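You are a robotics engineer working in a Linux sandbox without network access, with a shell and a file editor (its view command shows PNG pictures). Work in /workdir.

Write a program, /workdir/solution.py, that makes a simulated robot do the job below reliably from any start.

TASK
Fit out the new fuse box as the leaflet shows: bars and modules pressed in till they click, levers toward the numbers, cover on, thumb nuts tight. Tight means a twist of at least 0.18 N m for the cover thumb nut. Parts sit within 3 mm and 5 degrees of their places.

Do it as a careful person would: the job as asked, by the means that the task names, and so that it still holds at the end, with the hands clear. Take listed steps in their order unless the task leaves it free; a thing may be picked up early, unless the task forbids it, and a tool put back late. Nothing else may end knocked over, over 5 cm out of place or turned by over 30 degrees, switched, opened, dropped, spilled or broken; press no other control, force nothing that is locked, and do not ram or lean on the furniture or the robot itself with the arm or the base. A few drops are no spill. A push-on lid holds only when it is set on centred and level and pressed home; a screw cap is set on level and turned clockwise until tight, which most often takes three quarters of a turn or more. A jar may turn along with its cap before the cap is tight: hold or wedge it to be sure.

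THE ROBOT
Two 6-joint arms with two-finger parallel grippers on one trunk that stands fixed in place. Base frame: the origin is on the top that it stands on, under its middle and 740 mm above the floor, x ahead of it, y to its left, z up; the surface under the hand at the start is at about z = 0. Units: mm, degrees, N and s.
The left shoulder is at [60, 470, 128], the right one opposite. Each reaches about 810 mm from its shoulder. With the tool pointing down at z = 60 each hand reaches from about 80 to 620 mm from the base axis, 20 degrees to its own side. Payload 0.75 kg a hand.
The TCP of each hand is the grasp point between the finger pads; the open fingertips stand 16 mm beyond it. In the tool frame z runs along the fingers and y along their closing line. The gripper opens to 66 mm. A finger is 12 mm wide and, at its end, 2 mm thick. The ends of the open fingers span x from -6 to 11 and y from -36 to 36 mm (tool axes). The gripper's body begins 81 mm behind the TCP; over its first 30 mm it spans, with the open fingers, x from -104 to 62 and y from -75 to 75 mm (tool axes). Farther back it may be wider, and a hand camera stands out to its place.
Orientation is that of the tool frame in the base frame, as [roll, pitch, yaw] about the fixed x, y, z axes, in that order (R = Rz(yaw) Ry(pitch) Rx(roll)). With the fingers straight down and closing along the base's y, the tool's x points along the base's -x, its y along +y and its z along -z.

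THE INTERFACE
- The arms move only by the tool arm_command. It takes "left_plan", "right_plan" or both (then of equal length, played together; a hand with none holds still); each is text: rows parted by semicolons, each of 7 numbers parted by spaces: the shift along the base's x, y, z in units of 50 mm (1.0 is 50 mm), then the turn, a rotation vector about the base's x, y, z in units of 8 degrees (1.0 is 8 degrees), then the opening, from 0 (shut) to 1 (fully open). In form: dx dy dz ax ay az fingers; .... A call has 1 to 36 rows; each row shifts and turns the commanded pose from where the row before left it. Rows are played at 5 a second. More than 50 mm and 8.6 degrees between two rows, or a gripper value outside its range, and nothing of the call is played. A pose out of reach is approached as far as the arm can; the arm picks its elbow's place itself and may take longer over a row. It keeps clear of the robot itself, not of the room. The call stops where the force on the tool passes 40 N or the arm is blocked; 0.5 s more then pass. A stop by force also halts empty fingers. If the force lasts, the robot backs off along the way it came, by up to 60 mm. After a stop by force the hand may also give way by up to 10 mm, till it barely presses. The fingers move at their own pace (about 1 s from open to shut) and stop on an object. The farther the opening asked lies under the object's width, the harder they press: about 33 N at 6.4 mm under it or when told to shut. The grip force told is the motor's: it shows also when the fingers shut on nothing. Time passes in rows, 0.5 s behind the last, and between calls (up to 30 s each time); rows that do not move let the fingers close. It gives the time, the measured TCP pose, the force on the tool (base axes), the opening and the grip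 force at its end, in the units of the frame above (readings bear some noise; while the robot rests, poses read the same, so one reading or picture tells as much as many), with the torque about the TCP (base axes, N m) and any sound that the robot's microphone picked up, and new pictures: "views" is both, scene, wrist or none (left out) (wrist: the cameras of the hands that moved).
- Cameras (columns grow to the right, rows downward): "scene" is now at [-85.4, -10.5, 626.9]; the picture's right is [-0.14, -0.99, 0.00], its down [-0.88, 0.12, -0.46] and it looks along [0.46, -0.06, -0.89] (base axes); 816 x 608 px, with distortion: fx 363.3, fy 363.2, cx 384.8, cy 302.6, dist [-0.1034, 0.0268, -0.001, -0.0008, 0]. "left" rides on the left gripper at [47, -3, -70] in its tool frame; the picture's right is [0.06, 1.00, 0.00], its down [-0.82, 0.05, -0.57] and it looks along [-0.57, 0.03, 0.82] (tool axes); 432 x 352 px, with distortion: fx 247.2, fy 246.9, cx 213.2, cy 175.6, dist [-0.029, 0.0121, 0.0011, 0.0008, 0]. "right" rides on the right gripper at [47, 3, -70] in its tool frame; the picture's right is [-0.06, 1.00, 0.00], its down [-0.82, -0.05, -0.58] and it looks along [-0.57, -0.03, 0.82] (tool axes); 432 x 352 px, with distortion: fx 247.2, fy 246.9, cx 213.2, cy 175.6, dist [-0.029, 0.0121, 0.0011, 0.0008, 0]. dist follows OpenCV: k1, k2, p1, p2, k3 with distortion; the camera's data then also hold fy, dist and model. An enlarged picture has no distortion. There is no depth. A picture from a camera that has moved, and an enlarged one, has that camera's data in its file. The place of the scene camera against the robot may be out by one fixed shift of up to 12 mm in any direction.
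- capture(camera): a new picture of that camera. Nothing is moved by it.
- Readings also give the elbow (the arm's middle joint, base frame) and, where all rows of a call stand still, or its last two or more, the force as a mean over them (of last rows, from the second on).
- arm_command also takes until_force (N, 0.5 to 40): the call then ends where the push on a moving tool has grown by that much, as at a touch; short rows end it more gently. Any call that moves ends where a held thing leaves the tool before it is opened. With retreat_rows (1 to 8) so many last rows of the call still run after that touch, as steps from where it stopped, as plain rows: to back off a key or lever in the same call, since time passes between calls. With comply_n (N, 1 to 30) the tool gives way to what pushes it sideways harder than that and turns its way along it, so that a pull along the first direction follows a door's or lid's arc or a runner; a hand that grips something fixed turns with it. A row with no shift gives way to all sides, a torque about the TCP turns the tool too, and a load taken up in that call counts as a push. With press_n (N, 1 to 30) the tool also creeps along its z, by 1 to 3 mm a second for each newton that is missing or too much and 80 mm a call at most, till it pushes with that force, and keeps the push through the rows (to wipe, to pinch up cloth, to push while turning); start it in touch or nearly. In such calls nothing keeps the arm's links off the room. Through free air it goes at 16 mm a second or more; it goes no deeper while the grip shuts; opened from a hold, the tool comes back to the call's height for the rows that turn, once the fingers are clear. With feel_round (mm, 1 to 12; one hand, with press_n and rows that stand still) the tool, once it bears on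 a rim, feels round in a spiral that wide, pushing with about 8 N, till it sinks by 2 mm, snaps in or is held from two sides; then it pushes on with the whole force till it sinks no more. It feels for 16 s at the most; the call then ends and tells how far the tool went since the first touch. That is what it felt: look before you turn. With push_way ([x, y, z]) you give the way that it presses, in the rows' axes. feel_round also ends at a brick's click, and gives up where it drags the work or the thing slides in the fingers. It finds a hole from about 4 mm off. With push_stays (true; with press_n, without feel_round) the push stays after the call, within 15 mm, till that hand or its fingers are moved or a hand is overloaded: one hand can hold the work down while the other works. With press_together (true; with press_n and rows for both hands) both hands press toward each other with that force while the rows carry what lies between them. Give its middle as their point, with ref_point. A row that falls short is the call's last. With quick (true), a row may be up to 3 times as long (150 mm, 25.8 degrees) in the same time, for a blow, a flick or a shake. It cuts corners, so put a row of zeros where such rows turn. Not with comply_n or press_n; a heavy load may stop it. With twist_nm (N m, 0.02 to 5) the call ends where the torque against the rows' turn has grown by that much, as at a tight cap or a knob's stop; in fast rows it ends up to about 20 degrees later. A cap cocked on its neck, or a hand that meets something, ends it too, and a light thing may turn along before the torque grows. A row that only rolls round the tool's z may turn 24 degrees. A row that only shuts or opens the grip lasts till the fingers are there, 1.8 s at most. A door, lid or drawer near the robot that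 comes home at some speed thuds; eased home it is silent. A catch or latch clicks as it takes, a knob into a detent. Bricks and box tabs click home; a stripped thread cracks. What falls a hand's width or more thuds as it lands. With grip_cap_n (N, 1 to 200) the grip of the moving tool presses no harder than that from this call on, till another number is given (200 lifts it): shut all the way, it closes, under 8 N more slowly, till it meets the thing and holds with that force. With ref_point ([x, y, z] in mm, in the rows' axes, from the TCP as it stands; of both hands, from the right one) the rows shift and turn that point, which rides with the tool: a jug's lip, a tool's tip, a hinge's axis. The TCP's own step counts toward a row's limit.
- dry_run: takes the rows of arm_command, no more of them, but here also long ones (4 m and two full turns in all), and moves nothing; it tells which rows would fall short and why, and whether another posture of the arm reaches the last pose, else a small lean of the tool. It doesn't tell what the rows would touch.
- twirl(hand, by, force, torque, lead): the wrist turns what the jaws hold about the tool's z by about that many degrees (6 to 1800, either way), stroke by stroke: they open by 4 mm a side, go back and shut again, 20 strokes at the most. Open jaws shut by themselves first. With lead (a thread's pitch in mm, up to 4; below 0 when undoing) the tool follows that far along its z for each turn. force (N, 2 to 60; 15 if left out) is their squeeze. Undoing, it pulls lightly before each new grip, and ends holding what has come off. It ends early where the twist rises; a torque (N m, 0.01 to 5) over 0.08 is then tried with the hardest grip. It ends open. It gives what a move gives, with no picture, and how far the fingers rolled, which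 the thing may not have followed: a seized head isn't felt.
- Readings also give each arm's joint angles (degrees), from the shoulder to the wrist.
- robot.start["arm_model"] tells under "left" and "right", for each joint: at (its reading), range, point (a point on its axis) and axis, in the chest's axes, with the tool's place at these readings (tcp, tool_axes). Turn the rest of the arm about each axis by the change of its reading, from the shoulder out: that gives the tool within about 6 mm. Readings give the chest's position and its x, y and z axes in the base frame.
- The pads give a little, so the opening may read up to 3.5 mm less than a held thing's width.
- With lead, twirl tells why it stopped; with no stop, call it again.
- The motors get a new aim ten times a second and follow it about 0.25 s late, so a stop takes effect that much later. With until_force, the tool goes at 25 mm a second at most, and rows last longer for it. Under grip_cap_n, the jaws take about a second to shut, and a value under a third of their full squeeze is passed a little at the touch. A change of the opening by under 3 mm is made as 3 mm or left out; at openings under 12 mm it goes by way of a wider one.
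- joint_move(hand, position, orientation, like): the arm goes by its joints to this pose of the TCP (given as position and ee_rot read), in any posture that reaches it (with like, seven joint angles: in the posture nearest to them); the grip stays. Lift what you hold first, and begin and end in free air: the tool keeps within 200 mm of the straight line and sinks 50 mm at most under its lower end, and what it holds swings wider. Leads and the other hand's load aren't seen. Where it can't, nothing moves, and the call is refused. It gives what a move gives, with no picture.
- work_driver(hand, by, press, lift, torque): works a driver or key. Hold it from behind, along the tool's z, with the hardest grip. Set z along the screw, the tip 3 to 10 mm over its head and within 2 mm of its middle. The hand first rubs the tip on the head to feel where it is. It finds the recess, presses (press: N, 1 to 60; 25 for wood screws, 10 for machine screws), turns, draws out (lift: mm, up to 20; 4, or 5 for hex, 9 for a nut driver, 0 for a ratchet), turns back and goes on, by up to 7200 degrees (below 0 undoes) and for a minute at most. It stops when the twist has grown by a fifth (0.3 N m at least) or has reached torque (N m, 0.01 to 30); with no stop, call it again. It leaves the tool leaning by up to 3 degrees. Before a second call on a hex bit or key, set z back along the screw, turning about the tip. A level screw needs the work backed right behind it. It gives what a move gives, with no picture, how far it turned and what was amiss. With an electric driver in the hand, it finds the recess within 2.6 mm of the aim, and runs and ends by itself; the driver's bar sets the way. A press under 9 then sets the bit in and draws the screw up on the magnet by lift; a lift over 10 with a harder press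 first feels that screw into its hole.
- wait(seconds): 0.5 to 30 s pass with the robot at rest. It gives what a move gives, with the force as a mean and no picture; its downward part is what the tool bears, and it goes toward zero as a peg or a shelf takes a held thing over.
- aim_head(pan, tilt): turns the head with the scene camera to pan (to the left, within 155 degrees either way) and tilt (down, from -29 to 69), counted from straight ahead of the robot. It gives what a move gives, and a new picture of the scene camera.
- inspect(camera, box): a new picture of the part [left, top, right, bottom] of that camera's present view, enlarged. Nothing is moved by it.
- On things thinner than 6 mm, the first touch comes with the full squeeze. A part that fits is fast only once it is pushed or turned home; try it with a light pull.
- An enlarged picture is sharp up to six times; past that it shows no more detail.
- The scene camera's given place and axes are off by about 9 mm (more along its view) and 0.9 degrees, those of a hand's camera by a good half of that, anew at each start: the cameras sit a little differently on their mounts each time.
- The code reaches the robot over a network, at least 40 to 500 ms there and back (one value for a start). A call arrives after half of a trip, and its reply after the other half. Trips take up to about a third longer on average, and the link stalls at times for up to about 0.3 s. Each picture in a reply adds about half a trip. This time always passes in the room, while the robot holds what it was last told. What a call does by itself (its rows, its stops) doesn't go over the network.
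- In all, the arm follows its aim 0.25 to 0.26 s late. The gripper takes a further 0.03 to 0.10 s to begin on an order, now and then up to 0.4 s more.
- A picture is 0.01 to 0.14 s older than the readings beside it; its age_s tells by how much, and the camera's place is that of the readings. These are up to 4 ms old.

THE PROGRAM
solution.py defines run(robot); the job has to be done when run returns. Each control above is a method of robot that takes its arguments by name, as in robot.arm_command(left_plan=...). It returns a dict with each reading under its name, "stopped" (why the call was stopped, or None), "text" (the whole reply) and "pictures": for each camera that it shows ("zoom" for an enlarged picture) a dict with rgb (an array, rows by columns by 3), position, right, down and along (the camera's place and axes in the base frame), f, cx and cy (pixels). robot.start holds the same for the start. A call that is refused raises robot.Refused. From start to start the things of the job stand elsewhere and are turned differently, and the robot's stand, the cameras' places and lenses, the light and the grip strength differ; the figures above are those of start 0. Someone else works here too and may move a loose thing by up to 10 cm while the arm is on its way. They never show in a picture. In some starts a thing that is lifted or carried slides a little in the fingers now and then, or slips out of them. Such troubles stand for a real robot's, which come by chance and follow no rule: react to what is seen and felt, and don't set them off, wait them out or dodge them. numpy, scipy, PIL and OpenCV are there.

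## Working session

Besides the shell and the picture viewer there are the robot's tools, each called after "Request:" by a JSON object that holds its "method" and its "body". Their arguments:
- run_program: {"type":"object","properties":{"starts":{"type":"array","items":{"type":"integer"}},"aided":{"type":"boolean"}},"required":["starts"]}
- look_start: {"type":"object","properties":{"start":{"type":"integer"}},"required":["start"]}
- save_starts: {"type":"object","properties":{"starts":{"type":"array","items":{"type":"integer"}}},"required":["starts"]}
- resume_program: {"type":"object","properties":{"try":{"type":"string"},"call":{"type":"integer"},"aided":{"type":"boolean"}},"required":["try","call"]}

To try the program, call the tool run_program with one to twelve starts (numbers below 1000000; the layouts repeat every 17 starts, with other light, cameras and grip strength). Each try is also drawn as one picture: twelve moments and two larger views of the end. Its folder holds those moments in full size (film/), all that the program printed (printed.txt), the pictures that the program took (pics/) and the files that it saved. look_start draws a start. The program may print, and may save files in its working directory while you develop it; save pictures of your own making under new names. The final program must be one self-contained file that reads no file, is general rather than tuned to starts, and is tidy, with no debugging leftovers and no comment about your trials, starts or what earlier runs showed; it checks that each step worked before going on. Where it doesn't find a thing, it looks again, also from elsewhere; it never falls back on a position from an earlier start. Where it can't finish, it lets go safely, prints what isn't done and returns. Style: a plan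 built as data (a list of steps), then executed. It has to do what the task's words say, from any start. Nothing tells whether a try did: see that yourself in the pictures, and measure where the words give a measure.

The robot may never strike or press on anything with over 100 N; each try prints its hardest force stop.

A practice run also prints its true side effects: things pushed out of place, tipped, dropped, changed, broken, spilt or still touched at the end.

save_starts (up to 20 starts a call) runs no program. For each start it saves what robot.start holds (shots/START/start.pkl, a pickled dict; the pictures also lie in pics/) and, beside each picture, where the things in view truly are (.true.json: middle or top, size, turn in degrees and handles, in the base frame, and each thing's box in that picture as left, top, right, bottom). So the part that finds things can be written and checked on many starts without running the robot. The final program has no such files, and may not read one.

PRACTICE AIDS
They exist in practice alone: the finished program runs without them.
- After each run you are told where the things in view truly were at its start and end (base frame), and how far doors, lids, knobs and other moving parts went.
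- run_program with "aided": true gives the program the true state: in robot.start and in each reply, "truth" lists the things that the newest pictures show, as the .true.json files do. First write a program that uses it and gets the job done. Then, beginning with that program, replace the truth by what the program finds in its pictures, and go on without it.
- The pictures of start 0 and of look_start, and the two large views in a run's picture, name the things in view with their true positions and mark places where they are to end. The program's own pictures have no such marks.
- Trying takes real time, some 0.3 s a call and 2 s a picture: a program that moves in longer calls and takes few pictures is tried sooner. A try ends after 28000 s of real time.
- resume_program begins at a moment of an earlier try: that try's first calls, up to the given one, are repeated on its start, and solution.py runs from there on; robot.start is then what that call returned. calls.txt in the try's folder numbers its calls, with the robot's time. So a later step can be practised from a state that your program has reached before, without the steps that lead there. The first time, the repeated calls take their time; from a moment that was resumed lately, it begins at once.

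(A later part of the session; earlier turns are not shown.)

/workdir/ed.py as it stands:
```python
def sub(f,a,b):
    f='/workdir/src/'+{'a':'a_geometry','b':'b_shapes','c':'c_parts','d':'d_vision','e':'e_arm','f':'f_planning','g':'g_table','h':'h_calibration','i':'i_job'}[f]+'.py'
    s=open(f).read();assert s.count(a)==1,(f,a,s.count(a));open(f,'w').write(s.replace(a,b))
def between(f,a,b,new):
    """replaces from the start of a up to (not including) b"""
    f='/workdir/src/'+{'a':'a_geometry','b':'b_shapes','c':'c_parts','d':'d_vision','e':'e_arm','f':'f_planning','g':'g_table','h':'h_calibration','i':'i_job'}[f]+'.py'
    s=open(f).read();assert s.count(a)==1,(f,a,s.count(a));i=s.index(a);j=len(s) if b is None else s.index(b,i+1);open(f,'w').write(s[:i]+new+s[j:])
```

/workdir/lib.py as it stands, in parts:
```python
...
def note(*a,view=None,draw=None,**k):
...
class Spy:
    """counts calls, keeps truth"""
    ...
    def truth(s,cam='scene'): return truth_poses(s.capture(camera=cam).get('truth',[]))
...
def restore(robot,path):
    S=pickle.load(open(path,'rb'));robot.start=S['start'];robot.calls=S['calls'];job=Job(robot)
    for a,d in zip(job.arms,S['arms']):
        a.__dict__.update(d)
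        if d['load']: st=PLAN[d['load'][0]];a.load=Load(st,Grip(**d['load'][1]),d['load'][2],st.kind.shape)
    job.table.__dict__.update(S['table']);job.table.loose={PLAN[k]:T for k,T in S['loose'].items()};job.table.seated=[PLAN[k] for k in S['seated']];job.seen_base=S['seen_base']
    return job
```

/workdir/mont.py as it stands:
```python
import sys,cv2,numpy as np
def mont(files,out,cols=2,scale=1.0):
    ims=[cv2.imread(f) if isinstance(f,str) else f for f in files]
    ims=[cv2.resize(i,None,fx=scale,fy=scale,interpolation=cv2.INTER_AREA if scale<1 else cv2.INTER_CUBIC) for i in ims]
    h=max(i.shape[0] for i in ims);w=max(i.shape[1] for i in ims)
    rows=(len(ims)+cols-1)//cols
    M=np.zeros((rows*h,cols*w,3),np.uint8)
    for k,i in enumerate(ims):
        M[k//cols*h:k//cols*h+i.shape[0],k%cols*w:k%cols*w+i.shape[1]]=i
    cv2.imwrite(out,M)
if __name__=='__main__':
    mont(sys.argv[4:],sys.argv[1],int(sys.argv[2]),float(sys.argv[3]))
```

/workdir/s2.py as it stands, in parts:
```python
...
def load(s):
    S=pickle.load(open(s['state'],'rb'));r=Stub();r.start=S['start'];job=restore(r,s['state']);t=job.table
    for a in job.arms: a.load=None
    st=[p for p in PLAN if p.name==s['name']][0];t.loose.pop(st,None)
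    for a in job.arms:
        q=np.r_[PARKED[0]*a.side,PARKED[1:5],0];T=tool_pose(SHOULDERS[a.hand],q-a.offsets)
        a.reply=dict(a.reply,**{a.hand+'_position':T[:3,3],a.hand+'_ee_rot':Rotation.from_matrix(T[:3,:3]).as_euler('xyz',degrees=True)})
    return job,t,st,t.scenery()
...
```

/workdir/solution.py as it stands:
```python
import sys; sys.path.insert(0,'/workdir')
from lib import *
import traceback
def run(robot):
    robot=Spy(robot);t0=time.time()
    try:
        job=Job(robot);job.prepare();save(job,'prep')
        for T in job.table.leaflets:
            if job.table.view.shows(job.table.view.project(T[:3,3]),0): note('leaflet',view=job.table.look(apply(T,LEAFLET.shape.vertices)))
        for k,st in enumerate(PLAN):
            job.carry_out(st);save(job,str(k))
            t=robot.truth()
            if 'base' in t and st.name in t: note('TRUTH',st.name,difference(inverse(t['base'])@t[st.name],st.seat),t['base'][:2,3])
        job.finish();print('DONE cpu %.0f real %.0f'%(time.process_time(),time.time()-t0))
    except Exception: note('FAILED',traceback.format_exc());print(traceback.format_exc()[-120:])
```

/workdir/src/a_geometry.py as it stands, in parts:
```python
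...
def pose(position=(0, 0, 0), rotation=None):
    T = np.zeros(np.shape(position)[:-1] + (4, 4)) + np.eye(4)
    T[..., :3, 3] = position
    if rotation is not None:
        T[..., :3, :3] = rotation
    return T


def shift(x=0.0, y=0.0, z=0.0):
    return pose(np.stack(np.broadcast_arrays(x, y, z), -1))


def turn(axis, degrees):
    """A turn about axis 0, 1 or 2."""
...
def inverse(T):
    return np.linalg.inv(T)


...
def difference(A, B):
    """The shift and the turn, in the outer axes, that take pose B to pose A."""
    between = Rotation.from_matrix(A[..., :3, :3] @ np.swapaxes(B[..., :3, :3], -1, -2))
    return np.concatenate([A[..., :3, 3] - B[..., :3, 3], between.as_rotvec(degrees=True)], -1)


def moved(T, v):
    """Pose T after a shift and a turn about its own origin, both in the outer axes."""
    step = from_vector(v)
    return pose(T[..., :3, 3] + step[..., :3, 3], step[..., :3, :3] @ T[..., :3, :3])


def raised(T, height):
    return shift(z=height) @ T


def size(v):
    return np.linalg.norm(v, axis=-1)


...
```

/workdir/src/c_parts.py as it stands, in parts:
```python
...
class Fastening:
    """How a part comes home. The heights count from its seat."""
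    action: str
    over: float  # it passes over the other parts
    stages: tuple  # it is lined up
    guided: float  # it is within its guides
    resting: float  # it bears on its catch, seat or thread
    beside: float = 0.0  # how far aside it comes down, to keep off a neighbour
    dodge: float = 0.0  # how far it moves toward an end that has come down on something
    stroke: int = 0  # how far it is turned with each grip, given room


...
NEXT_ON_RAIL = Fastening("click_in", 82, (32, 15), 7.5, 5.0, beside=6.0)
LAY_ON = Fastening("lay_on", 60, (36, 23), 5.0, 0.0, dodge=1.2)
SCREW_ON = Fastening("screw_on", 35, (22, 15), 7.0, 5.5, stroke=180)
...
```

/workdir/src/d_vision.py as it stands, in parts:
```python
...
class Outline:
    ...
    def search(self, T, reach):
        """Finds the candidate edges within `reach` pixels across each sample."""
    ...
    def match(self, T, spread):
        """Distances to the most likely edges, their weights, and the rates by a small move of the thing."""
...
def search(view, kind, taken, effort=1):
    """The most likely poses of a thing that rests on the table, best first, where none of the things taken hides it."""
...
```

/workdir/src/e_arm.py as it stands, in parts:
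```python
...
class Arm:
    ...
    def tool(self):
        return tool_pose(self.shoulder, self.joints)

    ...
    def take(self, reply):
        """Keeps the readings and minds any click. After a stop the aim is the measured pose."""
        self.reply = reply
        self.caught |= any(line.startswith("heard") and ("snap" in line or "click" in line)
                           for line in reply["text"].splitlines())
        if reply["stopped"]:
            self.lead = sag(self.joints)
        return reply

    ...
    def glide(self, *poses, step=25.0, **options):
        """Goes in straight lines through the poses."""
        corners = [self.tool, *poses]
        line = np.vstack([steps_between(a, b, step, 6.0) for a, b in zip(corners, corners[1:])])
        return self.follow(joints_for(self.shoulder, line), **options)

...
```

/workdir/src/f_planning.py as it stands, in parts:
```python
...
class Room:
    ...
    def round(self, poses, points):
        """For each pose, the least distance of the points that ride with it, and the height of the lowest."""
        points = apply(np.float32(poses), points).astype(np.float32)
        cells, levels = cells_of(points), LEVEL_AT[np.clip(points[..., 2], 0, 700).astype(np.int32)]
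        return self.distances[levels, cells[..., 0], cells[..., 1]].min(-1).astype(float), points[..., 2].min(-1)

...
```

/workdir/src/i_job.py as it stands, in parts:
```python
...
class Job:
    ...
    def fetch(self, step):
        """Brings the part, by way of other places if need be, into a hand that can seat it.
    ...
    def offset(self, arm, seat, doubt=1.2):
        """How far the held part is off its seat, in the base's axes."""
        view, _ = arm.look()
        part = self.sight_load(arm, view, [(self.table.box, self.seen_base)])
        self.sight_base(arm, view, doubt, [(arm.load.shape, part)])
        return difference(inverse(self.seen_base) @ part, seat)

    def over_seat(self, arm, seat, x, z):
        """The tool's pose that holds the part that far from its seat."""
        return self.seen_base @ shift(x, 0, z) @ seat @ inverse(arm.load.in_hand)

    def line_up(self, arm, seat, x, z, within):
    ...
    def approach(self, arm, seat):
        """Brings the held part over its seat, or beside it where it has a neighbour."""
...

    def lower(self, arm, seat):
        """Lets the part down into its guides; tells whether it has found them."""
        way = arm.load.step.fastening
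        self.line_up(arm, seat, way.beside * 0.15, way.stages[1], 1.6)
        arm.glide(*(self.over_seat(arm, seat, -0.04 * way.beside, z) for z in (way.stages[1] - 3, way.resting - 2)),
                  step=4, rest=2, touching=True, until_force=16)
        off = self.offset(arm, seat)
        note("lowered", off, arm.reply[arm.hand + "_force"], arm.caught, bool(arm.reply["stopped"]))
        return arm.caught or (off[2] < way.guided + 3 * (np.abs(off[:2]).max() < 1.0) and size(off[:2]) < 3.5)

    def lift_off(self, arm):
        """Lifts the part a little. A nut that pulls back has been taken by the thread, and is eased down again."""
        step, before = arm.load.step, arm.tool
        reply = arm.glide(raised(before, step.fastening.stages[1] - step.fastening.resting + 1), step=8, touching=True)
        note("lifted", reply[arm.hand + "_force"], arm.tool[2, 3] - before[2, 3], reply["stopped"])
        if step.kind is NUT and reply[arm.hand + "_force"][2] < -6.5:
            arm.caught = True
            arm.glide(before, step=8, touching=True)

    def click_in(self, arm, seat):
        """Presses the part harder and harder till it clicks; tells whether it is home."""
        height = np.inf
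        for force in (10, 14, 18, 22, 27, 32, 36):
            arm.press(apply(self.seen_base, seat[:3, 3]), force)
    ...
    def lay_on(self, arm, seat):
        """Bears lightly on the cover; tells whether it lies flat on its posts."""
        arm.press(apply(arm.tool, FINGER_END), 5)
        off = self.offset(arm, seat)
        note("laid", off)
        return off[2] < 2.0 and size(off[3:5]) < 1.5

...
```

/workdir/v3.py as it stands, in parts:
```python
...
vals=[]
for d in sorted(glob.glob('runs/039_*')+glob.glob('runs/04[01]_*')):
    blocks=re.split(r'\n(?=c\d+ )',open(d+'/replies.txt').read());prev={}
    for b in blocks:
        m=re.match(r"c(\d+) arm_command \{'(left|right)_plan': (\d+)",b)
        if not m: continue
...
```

```bash
cd /workdir && grep "STATE 9" runs/048_start153/log.txt && python - <<'E'
from ed import *
between('i','''    def lower(self, arm, seat):''','''    def lift_off''','''    def lower(self, arm, seat):
        """Lets the part down into its guides; tells whether it has found them."""
        way = arm.load.step.fastening
        self.line_up(arm, seat, way.beside * 0.15, way.stages[1], 1.6)
        arm.glide(*(self.over_seat(arm, seat, -0.04 * way.beside, z) for z in (way.stages[1] - 3, way.resting - 2)),
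                  step=4, rest=2, touching=True, until_force=16)
        off = self.offset(arm, seat)
        note("lowered", off, arm.reply[arm.hand + "_force"], arm.caught, bool(arm.reply["stopped"]))
        if way.guided < off[2] < way.perched:
            off = self.jiggle(arm, seat, off[2])
        return arm.caught or (off[2] < way.guided + 3 * (np.abs(off[:2]).max() < 1.0) and size(off[:2]) < 3.5)

    def jiggle(self, arm, seat, height):
        """Rubs the cover round on the tips of the studs, so that its holes find them, and lets it down further."""
        perch, angles = arm.tool, np.radians(np.arange(0, 721, 60))
        arm.glide(*(shift(2 * np.cos(angles), 2 * np.sin(angles), -3.5) @ perch), raised(perch, -3.5), touching=True)
        note("rubbed", difference(arm.tool, perch), arm.reply[arm.hand + "_force"], bool(arm.reply["stopped"]))
        arm.glide(raised(perch, -height - 2), step=4, rest=2, touching=True, until_force=16)
        off = self.offset(arm, seat)
        note("jiggled", off, arm.reply[arm.hand + "_force"], bool(arm.reply["stopped"]))
        return off

''')
sub('c','''    stroke: int = 0 ''','''    perched: float = 0.0  # below this height only the tips of the studs can hold it up
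    stroke: int = 0 ''')
sub('c','''dodge=1.2)''','''dodge=1.2, perched=13.0)''')
E
cat > dev_cover.py <<'E'
import sys; sys.path.insert(0,'/workdir')
from lib import *
import traceback
STATE='/workdir/runs/048_start153/state_9.pkl'
def run(robot):
    robot=Spy(robot);reply=robot.start
    job=restore(robot,STATE)
    for a in job.arms: a.reply=reply
    rng=np.random.default_rng(1)
    try:
        st=PLAN[10];arm,seat,g=job.fetch(st);job.seen_base=job.table.base;job.approach(arm,seat)
        for k in range(16):
            b=rng.uniform(-1,1,3)*(0.8,1.0,0.5)*(k>3)
            ok=job.lower(arm,shift(b[0],b[1])@turn(2,b[2])@seat)
            note('RESULT',k,b,bool(ok), bool(ok and job.lay_on(arm,seat)))
            job.lift_off(arm)
        t=robot.truth();note('TRUTH',t['base'][:2,3])
    except Exception: note('FAILED',traceback.format_exc());print(traceback.format_exc()[-300:])
E
cp dev_cover.py solution.py
```

```text
567 c705 t823 STATE 9 call 705
```

Request:
{"method": "resume_program", "body": {"try": "048_start153", "call": 705, "aided": true}}

```text
start 153: the program ran to its end; ended at 1036 s after 180 calls; force stops 0; side effects: unit cover is still touched; picture: runs/049_start153/film.png
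truly, at the start (base frame, mm): fuse box base middle [234.0, -80.0, 42.0], turned -91.0 degrees; fuse box cover middle [150.0, 215.0, 31.0], turned -86.0 degrees; neutral terminal bar middle [395.0, -48.0, 7.0], turned 124.0 degrees; earth terminal bar middle [473.0, 334.0, 7.0], turned 86.0 degrees; main switch middle [304.0, -294.0, 18.0], turned 148.0 degrees; earth leakage switch middle [391.0, -489.0, 18.0], turned 101.0 degrees; circuit breaker middle [97.0, -312.0, 37.0], turned -114.0 degrees; circuit breaker middle [200.0, -252.0, 37.0], turned -87.0 degrees; circuit breaker middle [236.0, -506.0, 37.0], turned -88.0 degrees; circuit breaker middle [197.0, -334.0, 37.0], turned -69.0 degrees; circuit breaker middle [297.0, -389.0, 37.0], turned -91.0 degrees; blank module middle [450.0, -374.0, 9.0], turned 148.0 degrees; cover thumb nut middle [350.0, 102.0, 9.0], turned 132.0 degrees; cover thumb nut middle [393.0, -138.0, 9.0], turned 147.0 degrees; fuse box leaflet middle [539.0, -55.0, 133.0], turned -90.0 degrees; line cleat middle [320.0, 375.0, 13.0], turned -84.0 degrees
truly, at the end (base frame, mm): fuse box base middle [234.0, -80.0, 42.0], turned -91.0 degrees; fuse box cover middle [235.0, -84.0, 102.0], turned -90.0 degrees; neutral terminal bar middle [296.0, -34.0, 48.0], turned -91.0 degrees; earth terminal bar middle [295.0, -126.0, 48.0], turned 90.0 degrees; main switch middle [235.0, -9.0, 61.0], turned -91.0 degrees; earth leakage switch middle [234.0, -45.0, 61.0], turned -91.0 degrees; circuit breaker middle [234.0, -71.0, 61.0], turned -91.0 degrees; circuit breaker middle [234.0, -89.0, 61.0], turned -91.0 degrees; circuit breaker middle [234.0, -107.0, 61.0], turned -90.0 degrees; circuit breaker middle [234.0, -125.0, 61.0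], turned -90.0 degrees; circuit breaker middle [233.0, -143.0, 61.0], turned -90.0 degrees; blank module middle [233.0, -161.0, 57.0], turned -90.0 degrees; cover thumb nut middle [350.0, 102.0, 9.0], turned 132.0 degrees; cover thumb nut middle [393.0, -138.0, 9.0], turned 147.0 degrees; fuse box leaflet middle [539.0, -55.0, 133.0], turned -90.0 degrees; gearbox leaflet middle [459.0, -825.0, 133.0], turned -90.0 degrees
```

```bash
cd /workdir; grep -E "lowered|rubbed|jiggled|RESULT|laid|TRUTH|FAILED" runs/049_start153/log.txt | tr -s ' ' | cut -d' ' -f4- | cut -c1-120
```

```text
lowered [ 0.3 0.1 15.7 -0.1 -1.3 -0.2] [0.4, 4.8, -1.7] False True
RESULT 0 [ 0. 0. -0.] False False
lowered [ 1.8 1.7 10.5 0.6 -0.8 0. ] [-1.3, 1.8, -0.5] False True
rubbed [-0.3 -1.2 3.1 -0.1 0.1 0.4] [1.0, -2.3, -3.4] False
jiggled [ 2.1 0.6 10.6 -0.1 -0.4 0.8] [-0.1, 2.4, 1.2] True
RESULT 1 [ 0. -0. -0.] False False
lowered [-0. 0.1 -0.1 -0.3 -0.5 0.3] [-1.2, 1.9, 3.4] False False
laid [ 0.5 0.2 -0.6 -0.3 -0.6 -0. ]
RESULT 2 [ 0. -0. 0.] True True
lowered [ 2.1 1.3 10.9 0.6 -0.3 0.1] [-0.7, 2.4, -2.0] False True
rubbed [-0. -0.4 3.1 0. 0.3 0.3] [-0.2, 0.1, -0.3] False
jiggled [ 2.9 1.5 10.5 0.5 -0.8 0.6] [-1.6, 6.5, 11.6] False
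RESULT 3 [-0. 0. 0.] False False
lowered [ 1. 0.1 0.9 -0.2 0. -0. ] [-0.7, 0.8, 0.6] False False
laid [-0.1 0.3 0.4 -0.5 -0.3 0. ]
RESULT 4 [-0.3 0.6 -0.2] True True
lowered [ 1.4 0.8 11.8 0.5 -0.1 0.3] [-0.9, 3.1, 0.0] False True
rubbed [ 0. -0.1 3. -0.4 0.1 -0. ] [1.0, -3.3, -2.0] False
jiggled [ 1.4 1.3 12.1 0.9 -0.4 0.6] [-2.1, 7.6, 10.9] False
RESULT 5 [-0.1 -0.7 -0.1] False False
lowered [ 2.6 1.4 11.1 0.5 -0.5 0.4] [0.5, 2.9, 0.6] False True
rubbed [ 0.4 -0.1 6. -0.3 -0.2 0.2] [0.9, 0.3, -3.3] False
jiggled [ 0. 1.3 12.8 1.1 0.1 0.3] [-0.9, 4.6, -2.5] True
RESULT 6 [-0.5 -0.5 0.3] False False
lowered [ 1.9 -0. 11.6 0.5 -0.2 -0.5] [-0.6, 2.2, 1.5] False True
rubbed [ 0.2 -0.4 4.7 -0.3 0.1 0.1] [-0.7, 2.8, -4.0] False
jiggled [ 1.8 0. 12. 0.6 -0.2 -0.3] [0.5, 2.9, 1.4] True
RESULT 7 [-0.4 -0. 0.5] False False
lowered [-1.6 0.8 21.8 0.9 0.6 -0.5] [-0.8, 4.9, -0.9] False True
RESULT 8 [0.7 0.4 0. ] False False
lowered [ 0.5 0.8 19.5 -0. -0. 0.5] [-0.6, 3.5, -0.9] False True
RESULT 9 [-0.4 -0.7 0.5] False False
lowered [ 1.2 0.6 11.5 0. -0.4 0.3] [-1.6, 3.1, -1.3] False True
rubbed [ 0.8 -0.6 2.7 0.2 0.3 -0. ] [0.4, -2.4, -2.3] False
jiggled [ 1.7 0.6 10.7 -0.5 -0.5 0.2] [-0.5, 2.1, -1.7] True
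RESULT 10 [ 0. -0.8 0.1] False False
lowered [-1.6 0.9 20.4 0.7 0.3 0. ] [0.0, 3.8, -1.6] False True
RESULT 11 [0.4 0.2 0.4] False False
lowered [-0.2 0. 1.4 0.4 -0.6 0.6] [0.6, -1.4, -0.4] False False
laid [-1. -0.7 0.4 -0.1 -0.7 0.3]
RESULT 12 [-0.7 0.1 -0. ] True True
lowered [ 0.4 -1. 1.7 0.1 -0.3 -0.1] [0.2, 5.3, 8.7] False False
laid [-1.1 -0.6 0.9 0.1 -0.3 0.4]
RESULT 13 [-0.7 0.3 0.4] True True
lowered [ 0.5 0.7 12.1 0.4 -0.2 0.1] [-0.5, 4.6, -1.8] False True
rubbed [ 0.3 -1.1 1.2 -0.2 0.2 0. ] [0.1, -1.6, -2.5] False
jiggled [ 2.6 1. 10.8 0.1 -0.7 0.3] [-0.4, 3.3, 1.2] True
RESULT 14 [ 0.1 -0.5 0.3] False False
lowered [ 1.9 -0.5 12. 0.4 -0.6 -0.3] [-0.2, 1.9, 0.0] False True
rubbed [ 0.1 -0.2 1.5 -0.2 -0.1 0.2] [0.8, -1.7, -1.0] False
jiggled [ 1.8 0.3 12.1 0.7 -0.4 0.4] [-0.7, 2.0, 0.8] True
RESULT 15 [0. 0. 0.3] False False
TRUTH [234. -80.]
```

```bash
cd /workdir && cat > v4.py <<'E'
from lib import *
import re,collections
out=collections.defaultdict(list)
for d in sorted(glob.glob('runs/039_*')+glob.glob('runs/04[0189]_*')):
    for b in re.split(r'\n(?=c\d+ )',open(d+'/replies.txt').read()):
        m=re.match(r"c(\d+) arm_command \{'(left|right)_plan': (\d+)",b)
        s=re.search(r'stopped[^\n]*',b)
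        if not m or not s: continue
        h=m[2];g=lambda k: np.array(eval(re.search(h+'_'+k+r': (.*)',b)[1]))
        out[re.sub(r'[-\d.]+|left hand|right hand','#',s[0])].append(np.r_[g('force'),g('moment')])
for k,v in out.items(): v=np.array(v);print(len(v),k[:330],'\n  ',np.median(v,0),v.std(0))
E
python v4.py; grep -E "line |lowered|lifted" runs/049_start153/log.txt | tr -s ' ' | cut -d' ' -f4- | cut -c1-100 | head -60
```

```text
68 stopped in row # (#): the torque grew by the amount asked; the commanded pose is now the measured one 
   [ 0.    0.3   0.95 -0.04  0.01 -0.24] [0.81 1.32 1.79 0.12 0.08 0.07]
13 stopped in row # (#): the held thing left the tool; the commanded pose is now the measured one 
   [ 0.3  -0.1  -1.5  -0.02 -0.03  0.  ] [1.2  1.15 0.9  0.05 0.05 0.02]
33 stopped in row # (#): the force on the tool changed by as much as was asked; the commanded pose now lies on the row's line, as far along as the tool got 
   [-0.5   2.4  -0.8  -0.12  0.06 -0.01] [0.74 1.71 1.32 0.1  0.08 0.04]
line 0.00 60 [ 1.6 -0.4 -1.7 0.1 -0.2 -0.1]
line 0.00 36 [-0.6 -0.5 2.1 0. -0.1 0.2]
line 0.00 23 [-0.4 1.3 0.8 -0. -0. -0.1]
lowered [ 0.3 0.1 15.7 -0.1 -1.3 -0.2] [0.4, 4.8, -1.7] False True
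lifted [1.1, -0.7, -5.2] 26.82 None
line 0.00 23 [ 2.9 -0.9 9.2 0.2 -0.7 -0.4]
line 0.00 23 [ 2.4 -0.2 2.4 0.3 -0.3 -0.2]
line 0.00 23 [-0.2 -0.7 1.3 -0.2 0.3 0.1]
lowered [ 1.8 1.7 10.5 0.6 -0.8 0. ] [-1.3, 1.8, -0.5] False True
lifted [0.1, -2.5, -4.7] 33.10 None
line 0.00 23 [ 2.8 -0.1 12.9 0.5 -0.8 -0.2]
line 0.00 23 [ 1.9 -0.3 4.7 0.2 -0.2 -0.4]
line 0.00 23 [ 0.4 0.1 -2.9 0.1 -0. -0. ]
lowered [-0. 0.1 -0.1 -0.3 -0.5 0.3] [-1.2, 1.9, 3.4] False False
lifted [-0.2, 0.0, -4.4] 22.30 None
line 0.00 23 [-2.4 0.8 -1.3 -0.2 0.2 0.3]
line 0.00 23 [-1.1 -0.7 2. 0.4 0.1 -0.3]
lowered [ 2.1 1.3 10.9 0.6 -0.3 0.1] [-0.7, 2.4, -2.0] False True
lifted [0.3, -0.7, -4.1] 29.32 None
line 0.00 23 [-0.3 -1.1 7. 0.2 -0.4 -0.2]
line 0.00 23 [-0.5 -1.6 5. 0.1 -0.4 -0.2]
line 0.00 23 [ 0.5 -0.1 0.4 -0.3 0.2 -0.2]
lowered [ 1. 0.1 0.9 -0.2 0. -0. ] [-0.7, 0.8, 0.6] False False
lifted [0.9, 0.2, -3.9] 23.61 None
line 0.00 23 [ 0.3 1.6 2.5 0.3 -0. -0.7]
line 0.00 23 [ 1.5 0.9 2.3 0.4 -0.4 -0.4]
line 0.00 23 [ 0.1 0.2 1.2 0.2 0.1 -0.4]
lowered [ 1.4 0.8 11.8 0.5 -0.1 0.3] [-0.9, 3.1, 0.0] False True
lifted [0.2, -0.4, -4.2] 31.60 None
line 0.00 23 [ 0.7 -0.6 7.9 0.1 -0.8 -0.4]
line 0.00 23 [ 0.7 -0.1 3.6 -0.2 -0.2 -0.2]
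lowered [ 2.6 1.4 11.1 0.5 -0.5 0.4] [0.5, 2.9, 0.6] False True
lifted [-0.5, -1.3, -4.7] 35.11 None
line 0.00 23 [ 3.7 0.5 13.8 0.4 -1.3 0.4]
line 0.00 23 [ 2.9 0. 6.8 0.2 -0.6 0.2]
line 0.00 23 [ 1. -0.3 0.6 -0.1 0. -0.7]
lowered [ 1.9 -0. 11.6 0.5 -0.2 -0.5] [-0.6, 2.2, 1.5] False True
lifted [0.3, -0.2, -4.4] 29.91 None
line 0.00 23 [ 1.9 1. 10. 0.4 -0.8 0.6]
line 0.00 23 [ 0.8 -0.8 3.6 0.1 -0.4 -0.1]
lowered [-1.6 0.8 21.8 0.9 0.6 -0.5] [-0.8, 4.9, -0.9] False True
lifted [0.1, 0.3, -3.4] 33.53 None
line 0.00 23 [ 5.1 0.6 9.7 -0.1 -0.6 0. ]
line 0.00 23 [ 0.3 0. -0.4 -0.1 0.2 -0.4]
lowered [ 0.5 0.8 19.5 -0. -0. 0.5] [-0.6, 3.5, -0.9] False True
lifted [-0.2, -1.4, -4.3] 29.53 None
line 0.00 23 [-0. 1.2 10.6 0.6 -0.4 -0.1]
line 0.00 23 [ 0.7 -0.1 3.4 0.3 -0.2 0.2]
lowered [ 1.2 0.6 11.5 0. -0.4 0.3] [-1.6, 3.1, -1.3] False True
lifted [0.3, 0.6, -3.2] 30.93 None
line 0.00 23 [ 3.7 1.6 11.6 0.4 -0.8 0. ]
line 0.00 23 [ 1. -0.7 5.3 0.1 -0. -0.3]
line 0.00 23 [-0.1 -0.8 0.2 -0.5 -0. 0.1]
lowered [-1.6 0.9 20.4 0.7 0.3 0. ] [0.0, 3.8, -1.6] False True
lifted [0.2, 0.0, -3.9] 29.83 None
line 0.00 23 [ 4.5 -0.5 7.2 0.2 -0.2 -0.3]
line 0.00 23 [ 1.8 -1. 1.3 0.3 0.4 -0.2]
line 0.00 23 [-0.4 1.3 1.2 -0.1 0.2 -0.1]
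lowered [-0.2 0. 1.4 0.4 -0.6 0.6] [0.6, -1.4, -0.4] False False
lifted [1.0, -0.6, -3.9] 23.10 None
```

```bash
cd /workdir && cat > v5.py <<'E'
from lib import *
import re,collections
out=collections.defaultdict(list)
for d in sorted(glob.glob('runs/039_*')+glob.glob('runs/04[018]_*')):
    B=[b for b in re.split(r'\n(?=c\d+ )',open(d+'/replies.txt').read()) if 'arm_command' in b.split('\n')[0]]
    for k,b in enumerate(B[:-4]):
        m=re.match(r"c(\d+) arm_command \{'(left|right)_plan': (\d+)",b)
        s=re.search(r'stopped in[^:]*: (the \w+)',b)
        if not m or not s: continue
        h=m[2];g=lambda b,k: np.array(eval(re.search(h+'_'+k+r': (.*)',b)[1]))
        out[s[1]].append([g(B[k+j],'position')[2]-g(b,'position')[2] for j in (1,2,3)]+[g(B[k+j],'force')[2] for j in (-1,0,1,2,3)])
for k,v in out.items():
    v=np.array(v);print(k,len(v));print(np.round(v[:14],1))
E
python v5.py
```

```text
the torque 68
[[ 0.   6.6  2.8 -0.6  0.4 -0.3 -0.6  0.9]
 [-0.1 31.8 55.5 -0.5 -0.8 -1.2 -2.  -1.8]
 [ 0.  10.7 -0.6  0.   2.4 -0.1 -0.2  1.2]
 [ 0.  31.  53.  -0.8  4.4 -0.1 -2.3 -1.8]
 [-0.1  4.3  4.1  0.3  1.5  0.2 -0.6 -0.1]
 [-0.1 30.3 53.5  0.3  2.   0.2 -2.3 -2.1]
 [-1.1 14.2  2.4  2.5  4.   1.4  0.9  0.4]
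 [ 0.6 32.4 57.2  1.6  3.  -1.  -1.9 -1.1]
 [-0.1  4.6  1.1  1.1 -1.  -0.8 -1.  -0.4]
 [ 0.  34.6 58.2 -0.6  0.4  0.6 -1.9 -1.9]
 [-0.1  6.3  1.5  0.1  4.1  0.1  0.8 -0.2]
 [ 0.  29.5 51.2  0.   3.1  0.2 -2.1 -1.8]
 [ 0.   4.6  1.2 -2.5  1.3  0.5 -0.5  0.9]
 [ 0.  32.8 54.9  3.9  1.6  0.  -2.  -2.4]]
the held 13
[[  0.   71.8 274.6  -2.   -1.5  -0.4  -1.8   2.1]
 [  0.1  32.  242.1   2.6  -2.8   0.2  -1.9  -2.1]
 [  0.2  36.1 244.6   6.8  -1.   -0.8  -1.6   1.5]
 [  0.  212.7 -24.   -1.4   0.3   0.7   2.1   0.5]
 [  0.   41.8 244.2  -1.5  -2.1   0.6  -2.3   1.7]
 [  0.2  62.6 266.7  -4.3  -1.9   0.1  -1.7  -1.3]
 [  0.   78.3 280.4  -2.   -0.3   0.1  -2.    1.8]
 [  1.3 152.5 354.2   0.1   0.2   2.3  -1.2   1.1]
 [  0.2  30.  232.    3.6  -1.8   0.2  -1.3  -0.8]
 [  0.  206.4 -70.7  -2.3  -1.7  -0.4   2.   -0.7]
 [  0.2  87.1 299.2  -0.3  -1.2  -0.3  -2.4   2.4]
 [  0.6  71.5 292.5   0.7  -2.3  -0.1  -3.    1.1]
 [  0.2  33.1 236.6   5.5  -1.4  -0.6  -2.    1.5]]
the force 15
[[28.8 12.3 14.4 -2.   0.1 -3.3 -2.5 -2.2]
 [31.7 15.8 14.2 -1.9  1.5 -3.9 -2.6 -2.6]
 [26.8  9.1  6.2 -0.4 -1.8 -4.  -0.6 -2.8]
 [27.6  9.6  6.2 -2.8 -2.1 -3.6 -0.9 -1.1]
 [27.5 10.2  7.3 -1.1 -2.7 -4.   0.2 -1.2]
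 [ 0.   0.   0.   0.9 -1.2  1.5  3.7  3. ]
 [ 0.   0.   0.   1.   0.1  3.6  5.5  9.1]
 [27.5 16.5 13.7 -0.3 -2.2 -5.  -1.3 -1.2]
 [27.2 10.1  9.8 -2.2 -1.6 -2.7 -0.8 -3.3]
 [28.2 10.   9.4 -3.3 -0.4 -4.3 -1.2 -2.8]
 [30.4 19.9 17.4 -3.7  0.2 -3.9 -2.8 -2.9]
 [31.1 21.2 17.  -0.7 -3.5 -3.8 -2.3 -1.1]
 [29.8 16.9 12.6 -1.6 -0.8 -4.4 -1.6 -2.8]
 [29.8 19.5 13.7 -2.9 -0.6 -4.2 -1.2 -1.7]]
```

```bash
cd /workdir && python - <<'E'
from ed import *
sub('e','''        """Keeps the readings and minds any click. After a stop the aim is the measured pose."""''','''        """Keeps the readings and minds any click. After a stop the aim lies just a little above the hand."""''')
sub('e','''            self.lead = sag(self.joints)''','''            self.lead = 0.45 * sag(self.joints)''')
E
cat > dev_cover.py <<'E'
import sys; sys.path.insert(0,'/workdir')
from lib import *
import traceback
STATE='/workdir/runs/048_start153/state_9.pkl'
class J(Job):
    n=0
    def slide(self,arm,seat,height):
        perch,goal=raised(arm.tool,-4),self.over_seat(arm,seat,0,height-4)
        way=difference(goal,perch)*(1,1,0,0,0,1);k=1+1.5/max(size(way[:2]),0.5)
        arm.glide(perch,moved(perch,way*(k,k,0,0,0,1)),step=2,touching=True)
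        note("slid",way,difference(arm.tool,raised(perch,4)),arm.reply[arm.hand+"_force"],bool(arm.reply["stopped"]))
        arm.glide(raised(arm.tool,-difference(inverse(self.seen_base)@arm.tool@arm.load.in_hand,seat)[2]-2),step=4,rest=2,touching=True,until_force=16)
        off=self.offset(arm,seat);note('jiggled B',off,arm.reply[arm.hand+"_force"],bool(arm.reply["stopped"]));return off
    def ring(self,arm,seat,height):
        perch,angles=self.over_seat(arm,seat,0,height),np.radians(np.arange(0,721,60))
        arm.glide(raised(arm.tool,-4),*(shift(2*np.cos(angles),2*np.sin(angles),-5)@perch),raised(perch,-5),touching=True)
        note("rubbed",difference(arm.tool,perch),arm.reply[arm.hand+"_force"],bool(arm.reply["stopped"]))
        arm.glide(raised(perch,-height-2),step=4,rest=2,touching=True,until_force=16)
        off=self.offset(arm,seat);note('jiggled A',off,arm.reply[arm.hand+"_force"],bool(arm.reply["stopped"]));return off
    def jiggle(self,arm,seat,height):
        self.n+=1;seat=PLAN[10].seat if abs(seat[0,0]-PLAN[10].seat[0,0])<1 else seat
        for f in ((self.slide,self.ring) if self.n%2 else (self.ring,self.slide)):
            off=f(arm,seat,height);height=off[2]
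            if height<6: break
        return off
def run(robot):
    robot=Spy(robot);reply=robot.start
    job=restore(robot,STATE);job.__class__=J
    for a in job.arms: a.reply=reply
    rng=np.random.default_rng(2)
    try:
        st=PLAN[10];arm,seat,g=job.fetch(st);job.seen_base=job.table.base;job.approach(arm,seat)
        for k in range(20):
            b=rng.uniform(-1,1,3)*(0.6,1.0,0.5)*(k>7)
            ok=job.lower(arm,shift(b[0],b[1])@turn(2,b[2])@seat)
            note('RESULT',k,b,bool(ok), bool(ok and job.lay_on(arm,seat)))
            job.lift_off(arm)
        t=robot.truth();note('TRUTH',t['base'][:2,3])
    except Exception: note('FAILED',traceback.format_exc());print(traceback.format_exc()[-300:])
E
cp dev_cover.py solution.py
```

```text
(no output)
```

Request:
{"method": "resume_program", "body": {"try": "048_start153", "call": 705, "aided": true}}

```text
start 153: the program ran to its end; ended at 1046 s after 205 calls; force stops 0; side effects: unit cover is still touched; picture: runs/050_start153/film.png
truly, at the start (base frame, mm): fuse box base middle [234.0, -80.0, 42.0], turned -91.0 degrees; fuse box cover middle [150.0, 215.0, 31.0], turned -86.0 degrees; neutral terminal bar middle [395.0, -48.0, 7.0], turned 124.0 degrees; earth terminal bar middle [473.0, 334.0, 7.0], turned 86.0 degrees; main switch middle [304.0, -294.0, 18.0], turned 148.0 degrees; earth leakage switch middle [391.0, -489.0, 18.0], turned 101.0 degrees; circuit breaker middle [97.0, -312.0, 37.0], turned -114.0 degrees; circuit breaker middle [200.0, -252.0, 37.0], turned -87.0 degrees; circuit breaker middle [236.0, -506.0, 37.0], turned -88.0 degrees; circuit breaker middle [197.0, -334.0, 37.0], turned -69.0 degrees; circuit breaker middle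 [297.0, -389.0, 37.0], turned -91.0 degrees; blank module middle [450.0, -374.0, 9.0], turned 148.0 degrees; cover thumb nut middle [350.0, 102.0, 9.0], turned 132.0 degrees; cover thumb nut middle [393.0, -138.0, 9.0], turned 147.0 degrees; fuse box leaflet middle [539.0, -55.0, 133.0], turned -90.0 degrees; line cleat middle [320.0, 375.0, 13.0], turned -84.0 degrees
truly, at the end (base frame, mm): fuse box base middle [234.0, -80.0, 42.0], turned -91.0 degrees; fuse box cover middle [234.0, -78.0, 84.0], turned -91.0 degrees; main switch middle [235.0, -8.0, 61.0], turned -91.0 degrees; earth leakage switch middle [234.0, -44.0, 61.0], turned -91.0 degrees; circuit breaker middle [234.0, -71.0, 61.0], turned -91.0 degrees; circuit breaker middle [234.0, -89.0, 61.0], turned -91.0 degrees; circuit breaker middle [234.0, -125.0, 61.0], turned -90.0 degrees; circuit breaker middle [233.0, -143.0, 61.0], turned -90.0 degrees; blank module middle [233.0, -161.0, 57.0], turned -90.0 degrees; cover thumb nut middle [393.0, -138.0, 9.0], turned 147.0 degrees; fuse box leaflet middle [539.0, -55.0, 133.0], turned -90.0 degrees; gearbox leaflet middle [459.0, -825.0, 133.0], turned -90.0 degrees
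```

```bash
cd /workdir; grep -E "lowered|rubbed|slid|jiggled|RESULT|lifted|TRUTH|FAILED" runs/050_start153/log.txt | tr -s ' ' | cut -d' ' -f4- | cut -c1-120
```

```text
lowered [ 2.2 -0.9 14.8 -0.1 -2.1 -0.5] [-0.6, 2.3, 0.0] False True
RESULT 0 [-0. -0. 0.] False False
lifted [-0.1, 1.3, -3.3] 27.63 None
lowered [ 1.4 -0.1 0.2 0.3 -0.1 0.2] [0.0, 0.7, 6.8] False False
RESULT 1 [-0. 0. 0.] True True
lifted [-0.4, -0.5, -4.2] 20.52 None
lowered [-0.1 -0.9 0.9 0.6 -0.3 -0.4] [0.2, -1.1, 2.1] False False
RESULT 2 [-0. -0. -0.] True True
lifted [0.7, 0.1, -3.3] 22.28 None
lowered [-0.1 -1.4 9.2 -0.8 0.7 -0.1] [-1.7, 4.9, -3.3] False True
slid [ 0.6 0.6 -0. -0. -0. 0.1] [ 1.1 -0.2 -4.1 0.2 0.1 -0.1] [0.6, -6.1, -2.2] False
jiggled B [ 1.8 0. 0.6 -0.9 0.6 -0.2] [-1.9, 4.4, 2.2] False
RESULT 3 [ 0. 0. -0.] True True
lifted [0.4, -0.4, -3.9] 23.11 None
lowered [ 2. 0.1 0.8 0.4 -0. -0.3] [-0.3, 1.0, 3.6] False False
RESULT 4 [-0. 0. -0.] True True
lifted [0.5, 0.5, -4.4] 24.92 None
lowered [ 1.1 0.1 -0.1 0.2 -0.2 0.1] [0.4, 0.1, 0.6] False False
RESULT 5 [0. 0. 0.] True True
lifted [0.9, -0.1, -3.0] 22.32 None
lowered [ 1.3 1.6 17.6 1.1 -1.4 0.7] [-0.9, 4.7, -3.1] False True
RESULT 6 [-0. -0. -0.] False False
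lifted [0.8, -1.2, -4.3] 22.62 None
lowered [ 1.6 -0.2 0.2 -0.1 -0.1 0.1] [-2.5, 3.0, 4.7] False False
RESULT 7 [0. 0. 0.] True True
lifted [0.2, -0.8, -3.9] 21.93 None
lowered [ 2. -0.5 0.7 0.4 -0.2 0.1] [-0.3, -0.5, 1.5] False False
RESULT 8 [-0.2 0.8 -0. ] True True
lifted [0.1, -0.6, -4.4] 22.70 None
lowered [ 0.7 1.7 -0.2 0.4 -0.2 0.3] [0.4, -0.2, 0.8] False False
RESULT 9 [ 0.2 -0.8 -0.4] True True
lifted [-0.5, -0.9, -4.5] 20.31 None
lowered [ 1.6 -0.8 0.4 0.3 -0.1 0. ] [-0.6, 4.5, 5.7] False False
RESULT 10 [-0.4 0.8 0.2] True True
lifted [0.3, -0.4, -4.5] 21.12 None
lowered [-0.1 1. 18.8 1.1 0.4 0.2] [-1.4, 5.8, -2.9] False True
RESULT 11 [ 0.4 0.3 -0.1] False False
lifted [0.3, 0.6, -3.5] 25.51 None
lowered [ 1.6 -0.2 0.1 -0.2 0. -0.2] [-1.6, 4.4, 4.1] False False
RESULT 12 [0. 0.2 0.4] True True
lifted [-0.4, -0.5, -4.4] 20.82 None
lowered [-0.1 0.7 17.4 0.9 -0.7 0.9] [-1.6, 5.5, -3.1] False True
RESULT 13 [-0.1 0.8 0.1] False False
lifted [-0.2, 1.6, -3.6] 29.31 None
lowered [ 1.1 -0.2 0.9 0.2 -1. -0.4] [-0.3, -0.4, 2.9] False False
RESULT 14 [ 0.4 -0. 0.2] True True
lifted [-0.6, -1.2, -4.0] 21.80 None
lowered [ 1.8 0.1 0.1 0. -0.1 0.4] [0.3, 1.9, 7.6] False False
RESULT 15 [-0.2 0. -0.3] True True
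lifted [-1.2, -0.7, -3.7] 20.52 None
lowered [ 2.5 0.8 11.5 0.7 -0.4 -0.1] [0.7, -0.1, 0.5] False True
rubbed [-0.5 -0.4 -3.2 0. 0.3 -0.2] [0.9, -6.4, -1.9] False
jiggled A [ 1.3 -0.4 0.3 0.3 -0.3 -0. ] [-0.8, 3.9, 1.2] False
RESULT 16 [-0.5 -0.9 0.2] True True
lifted [0.7, 0.2, -4.1] 20.71 None
lowered [ 3.1 1.1 18.1 0.9 -1.6 0.4] [-0.5, 1.2, 0.1] False True
RESULT 17 [-0.1 0.8 0.3] False False
lifted [0.7, 0.0, -4.3] 25.71 None
lowered [ 0.2 -0.3 17.1 0. 0.2 0.1] [-1.6, 4.8, -3.2] False True
RESULT 18 [-0.1 0.9 0.1] False False
lifted [-0.8, 1.0, -3.7] 27.01 None
lowered [ 0.6 -0.2 0.9 0.5 -0.4 0.4] [0.9, -1.8, 5.3] False False
RESULT 19 [ 0.3 -0.2 -0.3] True True
lifted [0.3, -1.6, -5.7] 21.40 None
TRUTH [234. -80.]
```

```bash
cd /workdir && python - <<'E'
from ed import *
between('i','''    def jiggle(self''','''    def lift_off''','''    def jiggle(self, arm, seat, height):
        """Rubs the cover round on the tips of the studs, so that its holes find them, and lets it down further."""
        middle, angles = self.over_seat(arm, seat, 0, height - 5), np.radians(np.arange(0, 721, 60))
        arm.glide(raised(arm.tool, -4), *(shift(2 * np.cos(angles), 2 * np.sin(angles)) @ middle), middle, touching=True)
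        note("rubbed", difference(arm.tool, middle), arm.reply[arm.hand + "_force"], bool(arm.reply["stopped"]))
        arm.glide(raised(middle, 3 - height), step=4, rest=2, touching=True, until_force=16)
        off = self.offset(arm, seat)
        note("jiggled", off, arm.reply[arm.hand + "_force"], bool(arm.reply["stopped"]))
        return off

''')
E
cat > dev_cover.py <<'E'
import sys; sys.path.insert(0,'/workdir')
from lib import *
import traceback
STATE='/workdir/runs/048_start153/state_9.pkl'
def run(robot):
    robot=Spy(robot);reply=robot.start
    job=restore(robot,STATE)
    for a in job.arms: a.reply=reply
    rng=np.random.default_rng(3)
    try:
        st=PLAN[10];arm,seat,g=job.fetch(st);job.seen_base=job.table.base;job.approach(arm,seat)
        for k in range(24):
            b=rng.uniform((-1.2,-2,-0.6),(1.4,-0.6,0.6))
            ok=job.lower(arm,shift(b[0],b[1])@turn(2,b[2])@seat)
            note('RESULT',k,b,bool(ok), bool(ok and job.lay_on(arm,seat)))
            job.lift_off(arm)
        t=robot.truth();note('TRUTH',t['base'][:2,3])
    except Exception: note('FAILED',traceback.format_exc());print(traceback.format_exc()[-300:])
E
cp dev_cover.py solution.py
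```

```text
(no output)
```

Request:
{"method": "resume_program", "body": {"try": "048_start153", "call": 705, "aided": true}}

```text
start 153: the program ran to its end; ended at 1079 s after 229 calls; force stops 0; side effects: unit cover is still touched; picture: runs/051_start153/film.png
truly, at the start (base frame, mm): fuse box base middle [234.0, -80.0, 42.0], turned -91.0 degrees; fuse box cover middle [150.0, 215.0, 31.0], turned -86.0 degrees; neutral terminal bar middle [395.0, -48.0, 7.0], turned 124.0 degrees; earth terminal bar middle [473.0, 334.0, 7.0], turned 86.0 degrees; main switch middle [304.0, -294.0, 18.0], turned 148.0 degrees; earth leakage switch middle [391.0, -489.0, 18.0], turned 101.0 degrees; circuit breaker middle [97.0, -312.0, 37.0], turned -114.0 degrees; circuit breaker middle [200.0, -252.0, 37.0], turned -87.0 degrees; circuit breaker middle [236.0, -506.0, 37.0], turned -88.0 degrees; circuit breaker middle [197.0, -334.0, 37.0], turned -69.0 degrees; circuit breaker middle [297.0, -389.0, 37.0], turned -91.0 degrees; blank module middle [450.0, -374.0, 9.0], turned 148.0 degrees; cover thumb nut middle [350.0, 102.0, 9.0], turned 132.0 degrees; cover thumb nut middle [393.0, -138.0, 9.0], turned 147.0 degrees; fuse box leaflet middle [539.0, -55.0, 133.0], turned -90.0 degrees; line cleat middle [320.0, 375.0, 13.0], turned -84.0 degrees
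truly, at the end (base frame, mm): fuse box base middle [234.0, -80.0, 42.0], turned -91.0 degrees; fuse box cover middle [233.0, -82.0, 99.0], turned -90.0 degrees; earth terminal bar middle [295.0, -126.0, 48.0], turned 90.0 degrees; main switch middle [235.0, -8.0, 61.0], turned -91.0 degrees; earth leakage switch middle [234.0, -44.0, 61.0], turned -91.0 degrees; circuit breaker middle [234.0, -71.0, 61.0], turned -91.0 degrees; circuit breaker middle [234.0, -89.0, 61.0], turned -91.0 degrees; circuit breaker middle [234.0, -107.0, 61.0], turned -90.0 degrees; circuit breaker middle [234.0, -125.0, 61.0], turned -90.0 degrees; circuit breaker middle [233.0, -143.0, 61.0], turned -90.0 degrees; blank module middle [233.0, -162.0, 57.0], turned -90.0 degrees; cover thumb nut middle [393.0, -138.0, 9.0], turned 147.0 degrees; fuse box leaflet middle [539.0, -55.0, 133.0], turned -90.0 degrees; gearbox leaflet middle [459.0, -825.0, 133.0], turned -90.0 degrees
.py", line 315, in lower
    self.line_up(arm, seat, way.beside * 0.15, way.stages[1], 1.6)
    ~~~~~~~~~~~~^^^^^^^^^^^^^^^^^^^^^^^^^^^^^^^^^^^^^^^^^^^^^^^^^^
  File "/workdir/src/i_job.py", line 295, in line_up
    raise Trouble("it has slid in the fingers")
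lib.Trouble: it has slid in the fingers
```

```bash
cd /workdir; grep -E "lowered|rubbed|slid|jiggled|RESULT|TRUTH|FAILED" runs/051_start153/log.txt | tr -s ' ' | cut -d' ' -f4- | cut -c1-100
```

```text
lowered [ 4.1 1.6 13.5 0.3 -2.2 -0.1] [-1.1, 3.1, 0.3] False True
RESULT 0 [-1. -1.7 0.4] False False
lowered [0.5 0.9 0.4 0. 0.5 0.3] [0.0, 0.7, 3.1] False False
RESULT 1 [ 0.3 -1.9 -0.1] True True
lowered [ 2.1 2.5 14.1 1.3 -1.9 0.1] [-0.6, 1.8, -1.1] False True
RESULT 2 [ 0. -1.8 0.3] False False
lowered [ 4.9 1.3 13.1 0.2 -2.1 -0.1] [0.2, 2.2, 0.6] False True
RESULT 3 [-0.9 -1.5 0. ] False False
lowered [0.9 1.4 0.1 0.1 0.5 0.4] [-0.5, 1.1, 2.7] False False
RESULT 4 [-0.1 -1.2 0.3] True True
lowered [-1. 1.3 10.5 0.3 0.6 0.4] [0.0, 3.7, -2.6] False True
rubbed [ 1.8 -0.9 0. 0.8 0.5 0.1] [1.7, -5.7, -0.5] False
jiggled [-0.3 2.2 1.6 -0.4 0.6 0.4] [-0.1, -0.6, 0.2] False
RESULT 5 [ 1.3 -1.6 0.2] True True
lowered [-1. 1.2 -0.9 0.1 0.2 1. ] [0.1, 1.2, 5.6] False False
RESULT 6 [ 0.6 -1.6 -0.6] True True
lowered [-0.3 0.2 10.4 -0.1 -0. 0.2] [-0.2, 2.5, -2.3] False True
rubbed [ 1. 0.8 -2.4 0.5 0. 0.3] [1.6, -5.9, -1.8] False
jiggled [ 0.1 1. 1.6 -0.4 0.1 0.5] [1.3, -3.0, -2.4] False
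RESULT 7 [ 1.3 -1.6 -0.2] True True
lowered [-0.7 1.1 0.2 0.2 0.1 0.2] [0.4, -0.3, -0.4] False False
RESULT 8 [ 1.1 -1.2 -0. ] True True
lowered [ 2.1 3.4 15.3 4.8 0.4 0.4] [-0.2, -1.4, 6.2] False True
RESULT 9 [ 0.8 -2. 0.2] False False
lowered [ 0.8 2.4 1.4 0.5 -0.6 0.5] [-0.6, -0.8, -0.6] False False
RESULT 10 [-0.2 -1.9 0.2] True True
lowered [0.9 1.2 9.9 0.1 0. 0.2] [-0.8, 1.9, -1.2] False True
rubbed [ 1.9 -0.1 1.3 0.1 0.1 0.1] [1.1, -3.4, -1.8] False
jiggled [-0.7 1.8 -0.6 0.4 -0. 0.3] [1.4, -0.5, 1.5] False
RESULT 11 [ 1.2 -1.7 0.2] True True
lowered [ 1.1 1.5 1.3 0.2 -0.6 0.4] [0.3, -0.3, -0.3] False False
RESULT 12 [-0.4 -1. 0.3] True True
lowered [ 0.5 0.3 -0.1 0.2 -0.2 0.4] [0.6, -0.8, 3.8] False False
RESULT 13 [-0.6 -0.8 0.2] True True
lowered [ 1.3 1.6 0. -0.2 0.1 0.2] [-1.2, 4.6, 4.7] False False
RESULT 14 [ 0.6 -0.9 -0.1] True True
lowered [-1.4 -0. 13.7 -0. 3.1 -0.1] [-0.3, 2.6, -2.4] False True
RESULT 15 [ 0.8 -0.8 -0.5] False False
lowered [-0.2 1.6 2.2 0.3 -0.7 0.5] [0.3, -0.7, -0.3] False False
RESULT 16 [ 1. -1.4 -0. ] True True
lowered [ 0.6 0.8 0.2 0.6 -0.1 0.1] [0.0, -1.0, 3.5] False False
RESULT 17 [-0.8 -1. -0.2] True True
lowered [ 1.6 1.1 13.8 0.2 2.2 0.4] [-0.3, 2.2, 0.3] False True
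RESULT 18 [ 1.1 -1.6 0.1] False False
lowered [ 0.9 0.7 0.7 -0.1 -0.6 0.3] [-1.0, -1.6, 2.7] False False
RESULT 19 [-0.2 -1.1 -0.4] True True
lowered [ 4. 0.7 13.6 0.6 -2.3 -0.8] [0.3, 0.8, -0.9] False True
RESULT 20 [-0.7 -1. 0.3] False False
lowered [ 3.8 1.9 13.7 0.7 -2. 0.2] [-0.9, 2.4, -1.0] False True
RESULT 21 [ 0.3 -0.7 -0.4] False False
lowered [ 2.1 1.6 13.7 0.4 2.3 -0.2] [-0.3, 3.5, 0.8] False True
RESULT 22 [ 1. -1.8 0.6] False False
FAILED Traceback (most recent call last):
has slid in the fingers")
slid in the fingers
```

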